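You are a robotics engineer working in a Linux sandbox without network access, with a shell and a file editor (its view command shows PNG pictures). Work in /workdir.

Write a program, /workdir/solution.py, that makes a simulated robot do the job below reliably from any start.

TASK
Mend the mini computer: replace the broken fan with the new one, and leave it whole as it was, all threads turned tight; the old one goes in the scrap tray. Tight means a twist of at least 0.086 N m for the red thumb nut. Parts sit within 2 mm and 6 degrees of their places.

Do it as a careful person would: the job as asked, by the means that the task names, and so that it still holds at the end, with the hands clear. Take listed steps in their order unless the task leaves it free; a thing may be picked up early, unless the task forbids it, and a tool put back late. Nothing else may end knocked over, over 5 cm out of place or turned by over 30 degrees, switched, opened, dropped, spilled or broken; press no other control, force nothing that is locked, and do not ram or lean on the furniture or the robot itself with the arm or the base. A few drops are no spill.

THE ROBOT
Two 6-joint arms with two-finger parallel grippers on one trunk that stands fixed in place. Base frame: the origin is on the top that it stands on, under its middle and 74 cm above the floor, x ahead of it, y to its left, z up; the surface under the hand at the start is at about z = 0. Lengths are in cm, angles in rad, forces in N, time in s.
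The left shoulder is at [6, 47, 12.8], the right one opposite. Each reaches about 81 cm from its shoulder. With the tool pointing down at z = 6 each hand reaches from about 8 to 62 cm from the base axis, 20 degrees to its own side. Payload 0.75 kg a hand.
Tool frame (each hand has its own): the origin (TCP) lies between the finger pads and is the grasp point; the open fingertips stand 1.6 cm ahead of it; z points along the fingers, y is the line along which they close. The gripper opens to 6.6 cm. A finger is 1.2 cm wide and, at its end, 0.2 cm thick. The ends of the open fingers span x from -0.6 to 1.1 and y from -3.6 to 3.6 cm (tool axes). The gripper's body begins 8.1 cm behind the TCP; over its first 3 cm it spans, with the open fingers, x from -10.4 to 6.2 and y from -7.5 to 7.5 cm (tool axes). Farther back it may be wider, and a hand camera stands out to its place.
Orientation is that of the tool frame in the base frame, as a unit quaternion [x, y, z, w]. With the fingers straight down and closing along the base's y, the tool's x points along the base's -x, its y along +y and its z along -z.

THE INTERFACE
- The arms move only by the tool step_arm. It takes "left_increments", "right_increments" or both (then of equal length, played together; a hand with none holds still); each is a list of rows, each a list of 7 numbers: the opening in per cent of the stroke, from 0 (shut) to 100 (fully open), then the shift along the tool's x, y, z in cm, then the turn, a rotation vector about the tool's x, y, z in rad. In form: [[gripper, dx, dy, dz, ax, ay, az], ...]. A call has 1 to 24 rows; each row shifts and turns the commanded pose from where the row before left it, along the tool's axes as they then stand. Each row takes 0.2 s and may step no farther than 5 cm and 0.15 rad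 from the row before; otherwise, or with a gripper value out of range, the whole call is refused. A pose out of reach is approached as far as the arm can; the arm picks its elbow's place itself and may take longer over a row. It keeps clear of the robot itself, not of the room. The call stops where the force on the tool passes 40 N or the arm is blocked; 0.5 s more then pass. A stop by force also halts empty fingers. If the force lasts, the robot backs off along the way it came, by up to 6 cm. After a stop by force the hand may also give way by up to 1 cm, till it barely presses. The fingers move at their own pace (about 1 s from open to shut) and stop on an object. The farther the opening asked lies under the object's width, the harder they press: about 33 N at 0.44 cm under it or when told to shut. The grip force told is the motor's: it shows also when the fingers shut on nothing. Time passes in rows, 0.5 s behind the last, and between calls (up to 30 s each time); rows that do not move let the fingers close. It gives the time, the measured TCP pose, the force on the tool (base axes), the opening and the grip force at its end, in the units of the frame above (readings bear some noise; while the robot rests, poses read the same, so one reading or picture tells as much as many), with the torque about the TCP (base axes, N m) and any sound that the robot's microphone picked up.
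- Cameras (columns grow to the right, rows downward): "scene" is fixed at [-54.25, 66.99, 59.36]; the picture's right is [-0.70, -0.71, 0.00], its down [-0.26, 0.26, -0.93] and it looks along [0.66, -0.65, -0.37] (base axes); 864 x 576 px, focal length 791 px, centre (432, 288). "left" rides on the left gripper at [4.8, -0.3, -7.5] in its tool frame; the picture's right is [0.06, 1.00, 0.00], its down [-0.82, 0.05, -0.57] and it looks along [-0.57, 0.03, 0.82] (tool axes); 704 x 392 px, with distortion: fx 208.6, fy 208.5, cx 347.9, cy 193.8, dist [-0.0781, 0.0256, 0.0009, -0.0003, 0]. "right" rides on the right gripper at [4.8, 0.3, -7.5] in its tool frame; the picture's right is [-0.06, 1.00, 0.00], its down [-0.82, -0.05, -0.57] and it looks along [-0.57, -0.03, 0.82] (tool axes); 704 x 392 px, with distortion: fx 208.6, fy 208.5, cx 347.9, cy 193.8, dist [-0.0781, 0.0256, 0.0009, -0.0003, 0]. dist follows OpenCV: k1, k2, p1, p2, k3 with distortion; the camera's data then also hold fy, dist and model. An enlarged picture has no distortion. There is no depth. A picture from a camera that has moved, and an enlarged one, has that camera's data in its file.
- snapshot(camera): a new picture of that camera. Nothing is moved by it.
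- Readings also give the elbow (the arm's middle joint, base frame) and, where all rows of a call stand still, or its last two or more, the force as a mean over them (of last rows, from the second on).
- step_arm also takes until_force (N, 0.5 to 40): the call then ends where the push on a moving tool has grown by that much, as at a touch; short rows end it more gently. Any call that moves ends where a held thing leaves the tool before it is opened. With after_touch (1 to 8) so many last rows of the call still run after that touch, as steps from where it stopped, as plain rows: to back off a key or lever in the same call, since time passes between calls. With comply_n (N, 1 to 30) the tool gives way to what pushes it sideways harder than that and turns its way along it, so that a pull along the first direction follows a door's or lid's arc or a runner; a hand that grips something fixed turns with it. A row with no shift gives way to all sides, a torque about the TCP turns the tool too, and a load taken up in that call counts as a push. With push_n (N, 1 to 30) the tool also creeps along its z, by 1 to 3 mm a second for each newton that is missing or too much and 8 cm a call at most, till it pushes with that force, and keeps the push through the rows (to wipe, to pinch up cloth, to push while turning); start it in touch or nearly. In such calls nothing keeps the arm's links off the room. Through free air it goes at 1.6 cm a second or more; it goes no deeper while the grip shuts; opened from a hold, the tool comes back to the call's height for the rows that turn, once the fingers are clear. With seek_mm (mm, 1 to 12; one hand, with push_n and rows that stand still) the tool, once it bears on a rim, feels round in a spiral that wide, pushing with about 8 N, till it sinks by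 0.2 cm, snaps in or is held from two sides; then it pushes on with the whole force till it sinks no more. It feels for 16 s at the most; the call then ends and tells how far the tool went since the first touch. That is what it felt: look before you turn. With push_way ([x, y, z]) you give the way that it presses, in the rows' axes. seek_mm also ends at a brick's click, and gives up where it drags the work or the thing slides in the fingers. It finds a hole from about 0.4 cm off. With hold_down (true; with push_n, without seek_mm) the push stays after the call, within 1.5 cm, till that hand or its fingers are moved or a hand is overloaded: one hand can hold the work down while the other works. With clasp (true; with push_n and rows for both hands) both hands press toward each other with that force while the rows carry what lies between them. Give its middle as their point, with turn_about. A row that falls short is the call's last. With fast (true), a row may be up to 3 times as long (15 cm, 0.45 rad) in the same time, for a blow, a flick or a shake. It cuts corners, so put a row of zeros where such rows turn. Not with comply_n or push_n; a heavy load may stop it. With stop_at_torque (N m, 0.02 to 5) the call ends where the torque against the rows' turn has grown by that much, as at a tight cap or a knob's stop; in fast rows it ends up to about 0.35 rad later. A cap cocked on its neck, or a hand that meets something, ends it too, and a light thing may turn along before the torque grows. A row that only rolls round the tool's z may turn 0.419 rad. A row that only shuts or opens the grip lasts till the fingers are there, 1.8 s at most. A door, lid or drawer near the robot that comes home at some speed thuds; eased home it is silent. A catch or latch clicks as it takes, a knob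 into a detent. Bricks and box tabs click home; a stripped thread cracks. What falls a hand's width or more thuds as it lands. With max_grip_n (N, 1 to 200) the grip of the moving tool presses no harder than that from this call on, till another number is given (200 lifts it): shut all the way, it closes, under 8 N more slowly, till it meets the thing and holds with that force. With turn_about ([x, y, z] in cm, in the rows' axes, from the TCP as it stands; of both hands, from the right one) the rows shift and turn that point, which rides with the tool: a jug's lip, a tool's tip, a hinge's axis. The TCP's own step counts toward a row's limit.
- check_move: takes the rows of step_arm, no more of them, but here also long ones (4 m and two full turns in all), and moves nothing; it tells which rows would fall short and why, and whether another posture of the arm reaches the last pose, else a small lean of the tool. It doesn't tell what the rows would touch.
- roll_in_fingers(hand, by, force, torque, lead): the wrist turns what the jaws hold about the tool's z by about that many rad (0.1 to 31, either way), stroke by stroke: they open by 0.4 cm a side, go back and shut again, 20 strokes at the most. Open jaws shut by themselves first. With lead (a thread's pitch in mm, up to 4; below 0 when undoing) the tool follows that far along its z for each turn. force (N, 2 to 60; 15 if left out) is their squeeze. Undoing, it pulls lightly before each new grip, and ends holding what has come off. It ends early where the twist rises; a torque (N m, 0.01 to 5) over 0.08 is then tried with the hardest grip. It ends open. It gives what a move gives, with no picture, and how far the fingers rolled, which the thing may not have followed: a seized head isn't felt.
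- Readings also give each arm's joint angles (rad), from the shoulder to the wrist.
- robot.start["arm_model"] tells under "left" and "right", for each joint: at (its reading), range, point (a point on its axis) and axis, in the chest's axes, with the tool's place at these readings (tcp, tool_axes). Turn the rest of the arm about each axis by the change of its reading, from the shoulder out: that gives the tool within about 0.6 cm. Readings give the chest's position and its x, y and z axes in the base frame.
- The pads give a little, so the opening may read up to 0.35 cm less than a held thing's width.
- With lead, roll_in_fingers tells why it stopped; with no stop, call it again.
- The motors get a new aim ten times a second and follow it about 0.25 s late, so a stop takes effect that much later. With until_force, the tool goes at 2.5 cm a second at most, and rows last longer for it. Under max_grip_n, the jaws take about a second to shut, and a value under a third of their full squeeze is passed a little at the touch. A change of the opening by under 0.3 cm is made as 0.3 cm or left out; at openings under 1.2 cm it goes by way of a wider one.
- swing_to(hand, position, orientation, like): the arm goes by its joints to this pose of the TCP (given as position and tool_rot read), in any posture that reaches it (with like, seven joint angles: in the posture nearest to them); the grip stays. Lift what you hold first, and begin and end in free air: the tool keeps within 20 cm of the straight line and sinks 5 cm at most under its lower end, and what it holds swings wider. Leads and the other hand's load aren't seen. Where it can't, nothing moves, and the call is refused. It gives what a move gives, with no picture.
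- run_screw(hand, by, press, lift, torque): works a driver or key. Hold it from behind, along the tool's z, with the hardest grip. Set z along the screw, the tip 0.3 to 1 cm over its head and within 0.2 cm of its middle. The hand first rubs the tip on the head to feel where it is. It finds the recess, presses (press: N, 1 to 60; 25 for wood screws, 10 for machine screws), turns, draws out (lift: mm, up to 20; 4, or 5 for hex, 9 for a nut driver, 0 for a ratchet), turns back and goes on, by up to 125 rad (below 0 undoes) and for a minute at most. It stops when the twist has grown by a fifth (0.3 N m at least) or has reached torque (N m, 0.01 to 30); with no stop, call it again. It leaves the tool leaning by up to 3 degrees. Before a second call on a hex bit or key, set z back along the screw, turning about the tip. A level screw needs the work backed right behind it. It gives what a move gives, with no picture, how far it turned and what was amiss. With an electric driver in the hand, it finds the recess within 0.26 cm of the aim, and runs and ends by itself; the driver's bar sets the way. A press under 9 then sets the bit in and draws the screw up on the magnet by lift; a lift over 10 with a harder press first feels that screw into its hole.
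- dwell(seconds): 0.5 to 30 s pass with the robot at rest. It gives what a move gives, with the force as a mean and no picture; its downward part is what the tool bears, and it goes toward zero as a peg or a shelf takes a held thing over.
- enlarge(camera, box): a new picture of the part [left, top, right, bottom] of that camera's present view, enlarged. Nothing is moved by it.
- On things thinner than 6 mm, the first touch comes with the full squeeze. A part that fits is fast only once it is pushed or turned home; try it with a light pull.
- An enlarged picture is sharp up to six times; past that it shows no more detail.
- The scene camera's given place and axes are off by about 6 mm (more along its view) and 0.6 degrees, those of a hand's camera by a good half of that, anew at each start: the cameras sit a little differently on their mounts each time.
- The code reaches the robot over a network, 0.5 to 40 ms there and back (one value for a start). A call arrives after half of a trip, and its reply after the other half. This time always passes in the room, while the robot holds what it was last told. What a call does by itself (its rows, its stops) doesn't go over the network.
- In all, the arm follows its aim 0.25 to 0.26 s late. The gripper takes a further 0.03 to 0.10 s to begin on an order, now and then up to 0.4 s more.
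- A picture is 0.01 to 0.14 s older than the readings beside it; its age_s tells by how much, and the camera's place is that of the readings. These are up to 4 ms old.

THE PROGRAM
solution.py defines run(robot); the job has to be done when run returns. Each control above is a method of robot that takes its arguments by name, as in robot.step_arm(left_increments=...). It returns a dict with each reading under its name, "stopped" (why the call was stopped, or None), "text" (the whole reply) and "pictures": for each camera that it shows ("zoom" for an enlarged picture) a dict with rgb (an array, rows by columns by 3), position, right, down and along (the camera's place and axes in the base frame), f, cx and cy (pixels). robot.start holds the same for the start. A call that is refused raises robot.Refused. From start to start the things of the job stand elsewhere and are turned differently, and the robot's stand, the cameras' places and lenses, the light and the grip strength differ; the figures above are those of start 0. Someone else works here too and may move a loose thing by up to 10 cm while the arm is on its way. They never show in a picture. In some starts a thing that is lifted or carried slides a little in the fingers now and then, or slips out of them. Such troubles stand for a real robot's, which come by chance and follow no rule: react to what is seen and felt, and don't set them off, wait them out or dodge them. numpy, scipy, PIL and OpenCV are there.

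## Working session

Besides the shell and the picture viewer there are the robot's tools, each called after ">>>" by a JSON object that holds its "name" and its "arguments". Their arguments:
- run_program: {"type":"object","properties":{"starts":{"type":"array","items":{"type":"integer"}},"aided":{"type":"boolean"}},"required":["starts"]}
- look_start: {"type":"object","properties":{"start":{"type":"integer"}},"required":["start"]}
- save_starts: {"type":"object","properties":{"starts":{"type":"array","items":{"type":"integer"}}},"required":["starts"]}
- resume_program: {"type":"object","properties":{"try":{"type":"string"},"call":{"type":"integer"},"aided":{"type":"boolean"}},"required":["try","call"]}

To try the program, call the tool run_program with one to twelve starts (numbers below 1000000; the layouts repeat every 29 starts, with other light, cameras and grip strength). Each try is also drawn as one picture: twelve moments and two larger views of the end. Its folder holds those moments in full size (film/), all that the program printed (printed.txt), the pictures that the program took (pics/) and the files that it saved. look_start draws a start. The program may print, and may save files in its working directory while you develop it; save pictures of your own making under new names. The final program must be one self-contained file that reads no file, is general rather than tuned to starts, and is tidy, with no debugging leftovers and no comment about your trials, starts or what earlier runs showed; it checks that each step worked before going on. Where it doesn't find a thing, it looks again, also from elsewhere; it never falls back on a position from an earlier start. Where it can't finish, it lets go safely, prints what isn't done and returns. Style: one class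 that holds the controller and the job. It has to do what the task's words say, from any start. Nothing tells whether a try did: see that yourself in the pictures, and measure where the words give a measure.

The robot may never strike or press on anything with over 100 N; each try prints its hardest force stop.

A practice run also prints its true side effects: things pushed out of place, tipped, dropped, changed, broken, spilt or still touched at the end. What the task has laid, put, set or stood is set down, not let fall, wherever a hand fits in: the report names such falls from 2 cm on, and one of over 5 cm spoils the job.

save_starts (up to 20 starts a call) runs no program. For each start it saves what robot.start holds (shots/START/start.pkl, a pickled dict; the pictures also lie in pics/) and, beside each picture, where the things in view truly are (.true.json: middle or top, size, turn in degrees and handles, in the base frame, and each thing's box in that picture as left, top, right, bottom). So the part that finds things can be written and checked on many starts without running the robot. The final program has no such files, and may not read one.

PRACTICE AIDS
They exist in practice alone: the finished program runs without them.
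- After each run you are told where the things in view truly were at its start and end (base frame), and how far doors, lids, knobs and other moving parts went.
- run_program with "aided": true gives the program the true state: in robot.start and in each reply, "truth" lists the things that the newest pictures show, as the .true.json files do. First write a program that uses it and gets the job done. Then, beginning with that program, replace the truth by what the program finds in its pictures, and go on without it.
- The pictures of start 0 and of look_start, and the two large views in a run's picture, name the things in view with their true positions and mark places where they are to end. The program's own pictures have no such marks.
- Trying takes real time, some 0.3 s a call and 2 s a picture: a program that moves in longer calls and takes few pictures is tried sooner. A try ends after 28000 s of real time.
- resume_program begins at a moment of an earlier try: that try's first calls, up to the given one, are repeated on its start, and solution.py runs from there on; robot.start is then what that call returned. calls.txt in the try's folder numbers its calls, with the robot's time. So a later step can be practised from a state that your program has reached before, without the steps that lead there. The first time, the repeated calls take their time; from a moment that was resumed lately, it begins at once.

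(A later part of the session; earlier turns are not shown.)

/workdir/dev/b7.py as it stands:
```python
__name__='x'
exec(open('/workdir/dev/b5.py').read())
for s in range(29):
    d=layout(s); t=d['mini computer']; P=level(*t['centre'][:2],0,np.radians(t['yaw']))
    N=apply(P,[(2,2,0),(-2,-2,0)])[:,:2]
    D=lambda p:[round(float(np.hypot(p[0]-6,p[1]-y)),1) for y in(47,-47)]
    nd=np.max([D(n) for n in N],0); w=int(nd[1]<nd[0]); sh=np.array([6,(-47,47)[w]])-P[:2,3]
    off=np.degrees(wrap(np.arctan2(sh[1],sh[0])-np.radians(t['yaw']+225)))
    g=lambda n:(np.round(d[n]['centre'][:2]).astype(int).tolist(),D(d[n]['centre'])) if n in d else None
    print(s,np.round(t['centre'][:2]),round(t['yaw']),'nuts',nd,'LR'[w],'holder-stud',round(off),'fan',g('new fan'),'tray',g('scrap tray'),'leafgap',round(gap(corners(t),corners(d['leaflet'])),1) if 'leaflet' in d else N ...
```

```bash
cd /workdir; python3 dev/b7.py; cat dev/b5.py; ls runs | tail -5; ls runs/028_start1; head -c 5000 runs/028_start1/printed.txt
```

```text
0 [20.  2.] -38 nuts [47.2 52.6] L holder-stud 67 fan ([37, -13], [67.0, 46.1]) tray ([31, -26], [77.1, 32.9]) leafgap 13.9
1 [22. 14.] -45 nuts [37.8 64.3] L holder-stud 75 fan ([41, 4], [55.4, 61.7]) tray ([28, -17], [67.8, 36.7]) leafgap None
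2 [24.  7.] -38 nuts [44.9 58.4] L holder-stud 64 fan ([21, -11], [60.2, 39.0]) tray ([33, -24], [76.4, 35.3]) leafgap 12.0
3 [20.  9.] -21 nuts [41.1 59.3] L holder-stud 52 fan ([16, -5], [52.8, 43.2]) tray ([38, -18], [72.0, 43.3]) leafgap 10.2
4 [33.  5.] -96 nuts [53.  59.7] L holder-stud 113 fan ([10, -17], [64.0, 30.5]) tray ([16, -1], [49.0, 47.3]) leafgap 3.8
5 [17. -3.] -122 nuts [53.7 48.4] R holder-stud 0 fan ([19, -26], [74.4, 24.6]) tray ([36, -15], [69.2, 43.8]) leafgap 19.5
6 [34. -1.] -98 nuts [58.3 55.6] R holder-stud -6 fan ([14, -2], [49.3, 46.2]) tray ([35, -20], [72.6, 39.8]) leafgap 6.6
7 [24.  2.] -94 nuts [51.  53.5] L holder-stud 119 fan ([27, -26], [76.3, 29.3]) tray ([10, -25], [72.1, 22.5]) leafgap 3.6
8 [33.  2.] -135 nuts [55.1 58.4] L holder-stud 151 fan ([29, -14], [65.2, 40.4]) tray ([22, -26], [74.8, 26.6]) leafgap 5.9
9 [16. 14.] -33 nuts [35.  62.5] L holder-stud 69 fan ([14, -5], [52.6, 42.9]) tray ([19, -23], [71.5, 26.8]) leafgap 5.1
10 [24.  3.] -123 nuts [50.  55.7] L holder-stud 149 fan ([30, -20], [71.1, 36.7]) tray ([22, -33], [81.8, 20.8]) leafgap 10.8
11 [31.  0.] -136 nuts [55.3 56.1] L holder-stud 153 fan ([25, -28], [77.6, 26.7]) tray ([9, -17], [63.7, 30.5]) leafgap 7.0
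12 [20. 10.] -138 nuts [41.8 62.1] L holder-stud 169 fan ([29, -13], [64.7, 40.9]) tray ([15, -17], [64.6, 31.5]) leafgap 9.6
13 [22.  9.] -104 nuts [44.3 59.9] L holder-stud 133 fan ([19, -9], [57.1, 40.4]) tray ([35, -15], [68.8, 42.8]) leafgap 15.6
14 [17.  7.] -137 nuts [44.  57.9] L holder-stud 171 fan ([38, 0], [56.5, 56.7]) tray ([25, -16], [66.0, 36.1]) leafgap 19.7
15 [28.  9.] -45 nuts [45.9 61.2] L holder-stud 68 fan ([32, -10], [63.2, 45.2]) tray ([15, -13], [60.2, 35.5]) leafgap 6.8
16 [24.  8.] -122 nuts [45.8 60.5] L holder-stud 149 fan ([20, -9], [57.7, 40.2]) tray ([37, -16], [70.5, 43.2]) leafgap 10.9
17 [28. 11.] -141 nuts [44.8 64.8] L holder-stud 165 fan ([25, -11], [60.8, 40.9]) tray ([12, -16], [63.1, 31.8]) leafgap 3.8
18 [24. 11.] -57 nuts [42.4 60.8] L holder-stud 85 fan ([14, -5], [52.3, 43.2]) tray ([35, -13], [66.6, 45.0]) leafgap 16.5
19 [27.  2.] -106 nuts [52.8 54.8] L holder-stud 128 fan ([6, -9], [55.6, 38.4]) tray ([26, -28], [77.7, 27.2]) leafgap 5.2
20 [23.  7.] -106 nuts [46.3 58.4] L holder-stud 134 fan ([33, -12], [65.3, 43.7]) tray ([38, -26], [80.0, 38.6]) leafgap 15.0
21 [21.  9.] -69 nuts [42.8 58.3] L holder-stud 99 fan ([36, 7], [50.2, 61.5]) tray ([29, -12], [63.6, 41.3]) leafgap 20.5
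22 [16.  9.] -122 nuts [42.6 59.1] L holder-stud 157 fan ([14, -14], [61.3, 34.2]) tray ([22, -30], [78.7, 23.5]) leafgap 6.1
23 [14. 12.] -177 nuts [37.7 61.9] L holder-stud -146 fan ([-4, -14], [62.1, 34.0]) tray ([20, -18], [66.9, 32.1]) leafgap 11.5
24 [17.  4.] -122 nuts [46.9 54.9] L holder-stud 155 fan ([32, -7], [60.3, 47.8]) tray ([28, -25], [75.3, 31.1]) leafgap 17.5
25 [19. 13.] -85 nuts [38.5 63.2] L holder-stud 118 fan ([30, -2], [54.4, 51.2]) tray None leafgap None
26 [14. 16.] -79 nuts [34.6 64.4] L holder-stud 117 fan ([13, -8], [55.7, 39.5]) tray ([21, -28], [76.2, 24.2]) leafgap 5.3
27 [26. 14.] -104 nuts [41.4 66.5] L holder-stud 131 fan ([31, -2], [55.2, 51.1]) tray ([24, -23], [72.2, 30.0]) leafgap 13.7
28 [18. -3.] -56 nuts [52.3 46.3] R holder-stud -65 fan ([26, -20], [69.5, 33.9]) tray ([28, -33], [83.4, 25.9]) leafgap 12.2
exec(open('/workdir/dev/off.py').read())
import json,glob
def layout(s):
    d={}
    for f in sorted(glob.glob(f'/workdir/shots/{s}/pics/*.true.json')):
        for t in json.load(open(f))['things']:
            if 'centre' in t: d[t['name']]=t
    return d
def corners(t):
    h=np.array(t['size'][:2])/2
    return apply(level(*t['centre'][:2],0,np.radians(t['yaw'])),[(a*h[0],b*h[1],0) for a,b in((1,1),(1,-1),(-1,-1),(-1,1))])[:,:2]
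def gap(A,B):
    P=np.vstack([A[i]+np.outer(np.linspace(0,1,60),A[(i+1)%4]-A[i]) for i in range(4)])
    return min(-cv2.pointPolygonTest(B.astype(np.float32),tuple(map(float,p)),True) for p in P)
if __name__=='__main__':
  ims=[]
  for s in range(29):
    d=layout(s); im=np.full((400,330,3),255,np.uint8); px=lambda p:np.round(np.c_[(165-np.array(p)[...,1]*4).ravel(),(330-np.array(p)[...,0]*4).ravel()]).astype(np.int32)
    for y in(47,-47): cv2.circle(im,tuple(px([6,y])[0]),57*4,(200,200,200),1)
    for n,c in(('mini computer',(120,120,120)),('new fan',(0,100,255)),('scrap tray',(0,200,200)),('leaflet',(200,100,0))):
        if n in d: cv2.polylines(im,[px(corners(d[n]))],True,c,2)
    cv2.circle(im,tuple(px([0,0])[0]),20,(0,0,0),1); cv2.putText(im,str(s),(5,390),0,1,(0,0,0),2); ims.append(im[40:])
    for n in('leaflet','new fan','scrap tray','mini computer'): d.setdefault(n,dict(centre=[199,199,0],size=[1,1,1],yaw=0))
    c={n:corners(t) for n,t in d.items()}; D=lambda n:np.round([np.hypot(d[n]['centre'][0]-6,d[n]['centre'][1]-y) for y in(47,-47)])
    print(s,'pc',D('mini computer'),'fan',D('new fan'),'tray',D('scrap tray'),np.round([gap(c[a],c[b]) for a,b in(('new fan','mini computer'),('new fan','scrap tray'),('new fan','leaflet'),('mini computer','leaflet'),('scrap tray','leaflet'),('mini computer','scrap tray'))],1),'fan-mast',np.hypot(*d['new fan']['centre'][:2]).round(1),'leaf xmin',c['leaflet'][:,0].min().round(1))
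  grid(ims,6,'m1.png')
024_start1
025_start1
026_start1
027_start1
028_start1
calls.txt
ck.pkl
film
film.png
pics
printed.txt
solution.py
views.pkl
F 20 1.74 [-0.5 -0.1  3.3 -0.6 -0.1  0.6] [  1.1  -5.4 -20.3] [-0.21, -0.33, -0.08] 4.88 []
      0 1.0 0.98 fan/pc [-0.2 -0.1 15.   1.5 -0.8 -0.4] fan/grip [-0.2 -0.4 -0.2 -0.1 -0.3  0.1] pc [ 0.1  0.2 -0.2 -0.2  0.1 -0.1] studs [15.8, 14.2]
F 24.3 1.8 [-0.2 -0.4  0.8 -0.2 -0.3  0.1] [  2.5  -4.6 -19.3] [-0.13, -0.35, -0.11] 4.88 []
      1 1.0 0.99 fan/pc [ 0.1 -0.1 18.1  1.8 -1.1 -0. ] fan/grip [-0.1 -0.4 -0.2 -0.1 -0.3  0.1] pc [ 0.3 -0.2 -0.1 -0.3 -0.1  0. ] studs [19.1, 17.2]
F 25.3 2.12 [-0.6 -0.5  0.4  0.1 -0.1  0. ] [  2.2  -4.4 -19.3] [-0.17, -0.37, -0.04] 4.88 []
      2 1.0 0.99 fan/pc [ 0.  -0.  21.9  1.6 -1.4  0. ] fan/grip [-0.1 -0.3 -0.2 -0.1 -0.3  0. ] pc [ 0.5  0.1 -0.3 -0.2 -0.1 -0. ] studs [23.0, 20.9]
F 25.8 2.48 [-0.5 -0.2  0.1  0.2 -0.1  0.1] [  2.   -3.8 -20.3] [-0.2, -0.35, -0.05] 4.88 []
      3 1.0 0.99 fan/pc [-0.1  0.  25.6  1.5 -1.4  0. ] fan/grip [-0.2 -0.3 -0.2 -0.  -0.3  0.1] pc [ 0.5  0.1 -0.2 -0.1 -0.2 -0. ] studs [26.7, 24.6]
F 26.0 2.87 [-0.6 -0.2 -0.3  0.2 -0.1 -0.1] [  2.1  -3.4 -20.4] [-0.2, -0.52, 0.0] 4.88 []
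      4 1.0 0.98 fan/pc [-0.2  0.  29.9  1.5 -1.4  0.2] fan/grip [-0.2 -0.4 -0.1 -0.  -0.3  0.1] pc [ 0.6  0.1 -0.2 -0.2 -0.2  0. ] studs [30.9, 29.0]
F 25.6 3.3 [  1.3  -3.1 -15.8   2.1   1.   -0.3] [ 1.1 -0.9 -2.5] [-0.04, -0.08, 0.01] 4.88 []
      5 0.96 0.96 fan/pc [ 3.  -2.6 49.9  0.4 -3.3  0.3] fan/grip [-0.2 -0.4 -0.1 -0.  -0.3  0.1] pc [ 0.4  0.2 -0.5 -0.2 -0.2  0.1] studs [51.2, 48.6]
swing [ 0.308 -0.408  1.802  0.     1.748 -0.303]
swung | t: 593.7 | right_position: [28.0, -39.9, 27.16] | right_tool_rot: [-0.005, 1.0, -0.005, -0.014] | right_ft_force: [-0.9, 1.0, -2.9] | right_wrist_torque: [0.03, -0.05, 0.05] | right_gripper_width: 0.08 | right_finger_force: 0.1 | right_joint angles: [0.312, -0.393, 0.0, 1.819, 0.0, 1.747, 0.302]
CK out 237 t 593.7
 load 6 0.92 [0.017 0.044 0.028 0.069 0.006 0.044]
  settle 5 [ 0.2  0.  -0.   0.1  0.2  0.1]
      7 1.0 0.95 fan/pc [-0.3 -0.9 44.2 -0.1 -0.1 -0.2] fan/grip [-0.1 -0.4 -0.1 -0.1 -0.3  0. ] pc [ 0.3  0.2 -0.2 -0.2 -0.   0.1] studs [44.2, 44.2]
  settle 4 [ 0.2  0.1  0.3 -0.1 -0.1 -0.1]
      8 1.0 0.94 fan/pc [-0.3 -0.5 39.9  0.3  0.1  0.2] fan/grip [-0.1 -0.4 -0.1 -0.1 -0.3  0. ] pc [ 0.2 -0.1 -0.2 -0.2 -0.  -0. ] studs [40.0, 39.9]
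3 [ 0.2 -0.4 -3.9 -1.1 -0.7 -0. ] [-1.9  3.7  5.3] [0.0, -0.18, 0.03] 4.88 []
      9 1.0 0.94 fan/pc [ 0.  -0.3 34.   0.9  1.1  0. ] fan/grip [-0.2 -0.4 -0.1 -0.  -0.4  0. ] pc [ 0.2  0.   0.  -0.1 -0.1 -0.1] studs [34.0, 34.1]
F 0 3.09 [ 0.3 -0.8 -2.3 -0.2 -0.1 -0.1] [ 0.5 -1.1  5.5] [0.23, 0.13, -0.02] 4.88 []
      10 1.0 0.94 fan/pc [ 0.5 -0.6 33.4  0.5  0.1  0.1] fan/grip [-0.2 -0.4 -0.1  0.  -0.3  0.1] pc [ 0.1 -0.1 -0.2 -0.2  0.   0. ] studs [33.5, 33.3]
F -2.9 3.02 [ 0.2 -0.7 -3.1  0.2  0.  -0. ] [-0.2  1.7  3.8] [0.06, 0.02, -0.02] 4.88 []
      11 1.0 0.95 fan/pc [ 0.5 -0.5 33.4  0.2 -0.3  0. ] fan/grip [-0.2 -0.4 -0.1  0.  -0.4  0. ] pc [ 0.2 -0.1 -0.1 -0.2  0.   0. ] studs [33.6, 33.2]
F -6.9 3.03 [ 0.2 -0.7 -2.8  0.4  0.1 -0. ] [0.9 0.5 7.8] [-0.01, 0.14, 0.02] 4.88 []
      12 1.0 0.95 fan/pc [ 0.6 -0.5 33.2  0.2 -0.4 -0. ] fan/grip [-0.2 -0.4 -0.1  0.  -0.4  0. ] pc [ 0.2  0.  -0.1 -0.2  0.   0. ] studs [33.4, 33.0]
F -10.5 3.01 [ 0.3 -0.3 -2.1  0.2  0.2 -0.2] [0.8 0.6 9.6] [-0.05, 0.31, -0.01] 4.88 []
      13 1.0 0.94 fan/pc [ 0.1 -0.4 32.2  0.1 -0.3  0.2] fan/grip [-0.2 -0.4 -0.1 -0.  -0.4  0. ] pc [-0.1 -0.3 -0.1 -0.2  0.1 -0. ] studs [32.3, 32.1]
F -13.2 2.92 [ 0.2 -0.1 -2.2  0.  -0.1 -0.1] [-1.1  0.9 13. ] [0.01, 0.29, 0.03] 4.88 []
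      14 1.0 0.94 fan/pc [ 0.2 -0.6 31.5  0.2  0.   0.3] fan/grip [-0.2 -0.4 -0.1 -0.1 -0.3  0.1] pc [-0.   0.2 -0.1 -0.1 -0.  -0.1] studs [31.6, 31.4]
F -16.0 2.84 [ 0.2 -0.3 -1.9  0.  -0.1 -0.1] [ 2.  -0.5 17.1] [0.23, 0.42, 0.0] 4.88 []
      15 1.0 0.92 fan/pc [ 0.2 -0.4 30.3  0.1  0.1  0.1] fan/grip [-0.2 -0.4 -0.2 -0.1 -0.3  0. ] pc [ 0.2  0.1  0.  -0.1 -0.1 -0. ] studs [30.3, 30.2]
F -18.5 2.73 [-0.1  0.2 -0.3 -0.1  0.2 -0.2] [-0.5 -0.4 15.1] [0.02, 0.29, 0.08] 4.88 []
      16 1.0 0.95 fan/pc [ 0.  -0.2 27.8  0.6  0.1  0.2] fan/grip [-0.1 -0.4  0.1  0.7 -0.4  0. ] pc [-0.1  0.1 -0.  -0.1 -0.1  0. ] studs [28.0, 27.7]
F -18.9 2.46 [ 0.  -0.2 -0.6 -0.1  0.1 -0.2] [-0.6 -2.  16.2] [0.1, 0.48, 0.1] 4.88 []
      17 1.0 0.95 fan/pc [-0.1 -0.1 25.2  0.9  0.1  0.2] fan/grip [-0.2 -0.3  0.1  0.6 -0.4  0. ] pc [ 0.2 -0.2  0.2 -0.2  0.  -0. ] studs [25.4, 24.9]
F -19.6 2.22 [ 0.  -0.3 -0.6  0.  -0.  -0.2] [-0.2 -1.3 16.7] [0.21, 0.49, 0.11] 4.88 []
      18 1.0 0.97 fan/pc [ 0.  -0.1 22.8  0.9  0.1  0.1] fan/grip [-0.2 -0.4  0.1  0.6 -0.3  0. ] pc [ 0.3 -0.2  0.2 -0.2 -0.1  0.1] studs [23.1, 22.5]
F -20.3 1.98 [ 0.  -0.1  1.1 -0.2 -0.   0.1] [ 0.6 -2.  16.9] [0.21, 0.43, 0.06] 4.88 []
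      19 1.0 0.97 fan/pc [-0.  -0.  18.9  0.7  0.2 -0.1] fan/grip [-0.2 -0.4  0.1  0.6 -0.3  0.1] pc [ 0.1 -0.1 -0.  -0.1  0.  -0.1] studs [19.1, 18.7]
F -19.0 1.57 [ 0.   0.1 -1.5  0.  -0.   0.1] [-0.5  0.2 16.3] [0.18, 0.46, 0.02] 4.88 []
    
```

View /workdir/start0/pics/000_scene.png

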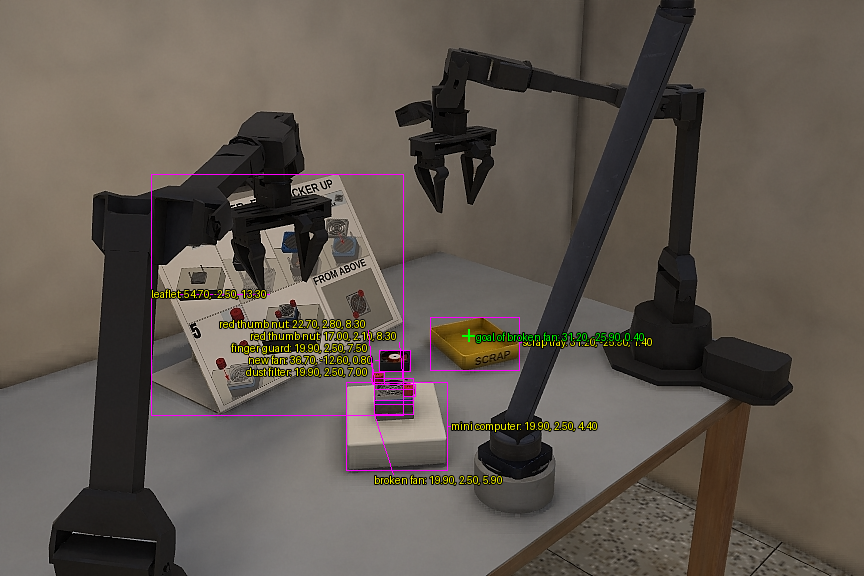

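```bash
cd /workdir; grep -n "def look" -A28 dev/old/ctl.py; cat runs/028_start1/calls.txt | tail -8; cat dev/x6.py; python3 dev/b5.py | cut -c1-170
```

```text
131:    def look(self, arm, points=None):
132-        """A picture of the hand camera, enlarged around the given points if there are any."""
133-        camera = self.tool(arm) @ arm.mount
134-        if points is None:
135-            pic = self.robot.snapshot(camera=arm.hand)['pictures'][arm.hand]
136-            arm.lens = {k: v for k, v in pic.items() if k != 'rgb'}
137-            arm.size = np.array(pic['rgb'].shape[1::-1])
138-        else:
139-            u = project(arm.lens, apply(inv(camera), points))
140-            low, high = np.clip(u.min(0), 0, arm.size - 40), np.clip(u.max(0), 40, arm.size)
141-            half = arm.size * np.clip(((high - low) / arm.size).max(), 0.19, 0.7) / 2
142-            middle = np.clip((low + high) / 2, half, arm.size - half)
143-            pic = self.robot.enlarge(camera=arm.hand, box=[int(v) for v in (*(middle - half), *(middle + half))])
144-            pic = pic['pictures']['zoom']
145-        view = view_of(pic, camera, [apply(inv(arm.mount), s) for s in finger_solids(self.width(arm))])
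146-        view.joints = self.joints(arm)
147-        return view
148-
149-    def find_mount(self, arm):
150-        """Measure from the open fingers where the camera sits on the hand."""
151-        outline = finger_outline(self.width(arm))
152-        T = inv(MOUNTS[arm.hand])
153-        for points, reaches in ((None, (12, 10, 8, 6, 4, 3, 2, 2)), (apply(self.tool(arm), block(1.5, 3.9, 0, 2.2)), (6, 4, 3, 2, 2))):
154-            view = view_of(self.look(arm, points).pic, None)
155-            T, share = fit(view, outline, T, (0.4, 0.4, 0.4, 0.003, 0.003, 0.006), reaches)
156-            arm.mount = inv(T)
157-        print('mount', arm.hand, arm.mount[:3, 3].round(2), np.degrees(turn_of(T @ MOUNTS[arm.hand])).round(2), share)
158-
159-    def calibrate(self, arm):
278 682.2 s step_arm
279 682.2 s enlarge
280 684.8 s step_arm
281 684.8 s enlarge
282 687.4 s step_arm
283 687.4 s enlarge
284 690.1 s step_arm
285 690.1 s enlarge
def prep(m):
    L,R=m.left,m.right
    m.setup()
    t=truth(m,'mini computer')[0]; m.pc=P=level(*t['centre'][:2],0,np.radians(t['yaw']))
    m.move(R,level(28,-40,28)@DOWN)
    m.move(L,level(*P[:2,3],19)@DOWN,rest=3)
    m.find_mount(L)
    m.see_computer(L,3,.15,True); L.doubt=.02
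    for i,(x,y,z,a) in enumerate([(0,0,15,0),(2,4,16,-.8),(2,-4,16,.8),(0,0,11.5,1.5),(0,0,11.5,-2)]):
        m.move(L,level(m.pc[0,3]+x,m.pc[1,3]+y,z,a)@DOWN,rest=3)
        m.see_computer(L,1.2,.07,True)
    L.doubt=.01
def aside(m,thing,x,y):
    L=m.left
    yaw=yaw_of(m.tool(L)@L.hold)
    if thing.stud: yaw=m.facing(L,level(x,y,0))-yaw_of(inv(L.hold)@DOWN)
    m.set_down(L,level(x,y,0,yaw))
def tour(m,c,z):
    L=m.left
    for x,y,dz,a in[(3,0,4,0),(0,0,3,0),(0,0,3,-1.6),(0,0,3,-3.1),(-3,0,3,0)]:
        m.move(L,level(c[0],c[1],z+dz,a)@level(x,y,0)@DOWN,rest=3)
        if z>8: m.see_computer(L); keep(m.look(L,apply(m.pc,block(3,3,5,9))),'tour',T=inv(m.tool(L)@L.mount)@m.pc)
def steps(m):
    L=m.left
    yield 'cal',lambda:prep(m)
    yield 'n0',lambda:m.unscrew(L,m.nuts[0])
    yield 'n0a',lambda:aside(m,m.nuts[0],10,18)
    yield 'n1',lambda:m.unscrew(L,m.nuts[1])
    yield 'n1a',lambda:aside(m,m.nuts[1],10,24)
    yield 'g',lambda:m.lift_off(L,m.guard)
    yield 'ga',lambda:(aside(m,m.guard,22,26),m.rise(L,13),tour(m,m.pc[:2,3],9))
    yield 'f',lambda:m.lift_off(L,m.filter)
    yield 'fa',lambda:(aside(m,m.filter,32,24),m.rise(L,13),tour(m,m.pc[:2,3],9))
    yield 'o',lambda:m.lift_off(L,m.old_fan)
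    yield 'oa',lambda:(aside(m,m.old_fan,30,34),m.rise(L,13),tour(m,m.pc[:2,3],9))
def exp(m):
    if not STATE: m.done=[]
    for name,f in steps(m):
        if name not in m.done:
            print('==',name); f(); m.done.append(name); ck(m,name)
0 pc [47. 51.] fan [67. 46.] tray [77. 33.] [11.7  5.5  6.1 13.9  8.6 12. ] fan-mast 38.8 leaf xmin 42.2
1 pc [36. 64.] fan [55. 62.] tray [68. 37.] [  9.5  13.8 247.3 248.3 267.4  14.9] fan-mast 41.0 leaf xmin 198.5
2 pc [44. 57.] fan [60. 39.] tray [76. 35.] [ 6.3  7.9 24.6 12.  11.1 16.9] fan-mast 24.2 leaf xmin 45.0
3 pc [41. 57.] fan [53. 43.] tray [72. 43.] [ 4.3 14.8 23.3 10.2  5.2 12.9] fan-mast 16.6 leaf xmin 37.8
4 pc [50. 59.] fan [64. 31.] tray [49. 47.] [18.3  5.1 33.5  3.8 21.9  2.6] fan-mast 19.8 leaf xmin 42.4
5 pc [51. 46.] fan [74. 25.] tray [69. 44.] [10.7 10.3 25.9 19.5  4.8  7.7] fan-mast 32.5 leaf xmin 46.6
6 pc [55. 54.] fan [49. 46.] tray [73. 40.] [ 9.8 18.2 31.6  6.6 10.3  2.3] fan-mast 14.5 leaf xmin 45.5
7 pc [48. 52.] fan [76. 29.] tray [72. 22.] [16.8  6.6 10.7  3.6 21.6 14.9] fan-mast 37.6 leaf xmin 33.0
8 pc [53. 56.] fan [65. 40.] tray [75. 27.] [ 3.3  4.8 16.   5.9 17.6 13.2] fan-mast 32.3 leaf xmin 47.0
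9 pc [35. 61.] fan [53. 43.] tray [72. 27.] [ 6.7  8.8 16.5  5.1  9.4 19.2] fan-mast 15.1 leaf xmin 31.0
10 pc [47. 53.] fan [71. 37.] tray [82. 21.] [11.4  5.  12.6 10.8 22.7 18.3] fan-mast 36.3 leaf xmin 43.6
11 pc [53. 54.] fan [78. 27.] tray [64. 31.] [15.6  9.3 16.5  7.  29.5 12.6] fan-mast 37.7 leaf xmin 44.8
12 pc [39. 59.] fan [65. 41.] tray [65. 32.] [14.2  3.9  4.6  9.6 14.3 11.8] fan-mast 32.2 leaf xmin 35.7
13 pc [42. 58.] fan [57. 40.] tray [69. 43.] [ 6.7  8.9 24.3 15.6  4.5  8.5] fan-mast 20.6 leaf xmin 45.8
14 pc [41. 55.] fan [56. 57.] tray [66. 36.] [ 9.6 10.6  4.2 19.7  9.2  9.6] fan-mast 37.5 leaf xmin 42.3
15 pc [44. 60.] fan [63. 45.] tray [60. 36.] [ 6.7  6.8 10.2  6.8 22.3 11.5] fan-mast 34.1 leaf xmin 45.6
16 pc [43. 58.] fan [58. 40.] tray [70. 43.] [ 5.9 10.2 22.9 10.9  9.5 10.1] fan-mast 21.5 leaf xmin 44.8
17 pc [42. 62.] fan [61. 41.] tray [63. 32.] [ 9.2  2.8 16.1  3.8 24.7 13.8] fan-mast 27.2 leaf xmin 42.2
18 pc [41. 60.] fan [52. 43.] tray [67. 45.] [ 6.5 13.9 31.1 16.5  4.9 10.1] fan-mast 15.2 leaf xmin 47.4
19 pc [50. 53.] fan [56. 38.] tray [78. 27.] [10.7 16.1 34.5  5.2 15.3 15.2] fan-mast 10.5 leaf xmin 37.0
20 pc [43. 56.] fan [65. 44.] tray [80. 39.] [ 8.5  3.9 16.3 15.  16.7 17.7] fan-mast 35.1 leaf xmin 42.1
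21 pc [41. 58.] fan [50. 62.] tray [64. 41.] [ 3.8 10.7 10.9 20.5 14.9  6.3] fan-mast 36.6 leaf xmin 47.3
22 pc [40. 57.] fan [61. 34.] tray [79. 23.] [10.1  6.9 18.5  6.1  8.8 22.3] fan-mast 19.7 leaf xmin 30.9
23 pc [36. 60.] fan [62. 34.] tray [67. 32.] [18.9 13.6 36.8 11.5  9.7 17.7] fan-mast 14.8 leaf xmin 34.1
24 pc [44. 52.] fan [60. 48.] tray [75. 31.] [10.1  7.1  8.3 17.5  9.  15.6] fan-mast 33.2 leaf xmin 43.8
25 pc [36. 62.] fan [54. 51.] tray [246. 313.] [  5.6 258.2 258.2 247.7   0.  247.7] fan-mast 30.1 leaf xmin 198.5
26 pc [32. 63.] fan [56. 39.] tray [76. 24.] [12.7 12.1 17.3  5.3 13.2 28.6] fan-mast 15.5 leaf xmin 24.1
27 pc [39. 65.] fan [55. 51.] tray [72. 30.] [ 4.4 12.4  9.7 13.7  8.  22.7] fan-mast 30.9 leaf xmin 38.4
28 pc [51. 46.] fan [70. 34.] tray [83. 26.] [ 7.3  4.7 11.6 12.2  7.6 17.5] fan-mast 32.5 leaf xmin 39.4
```

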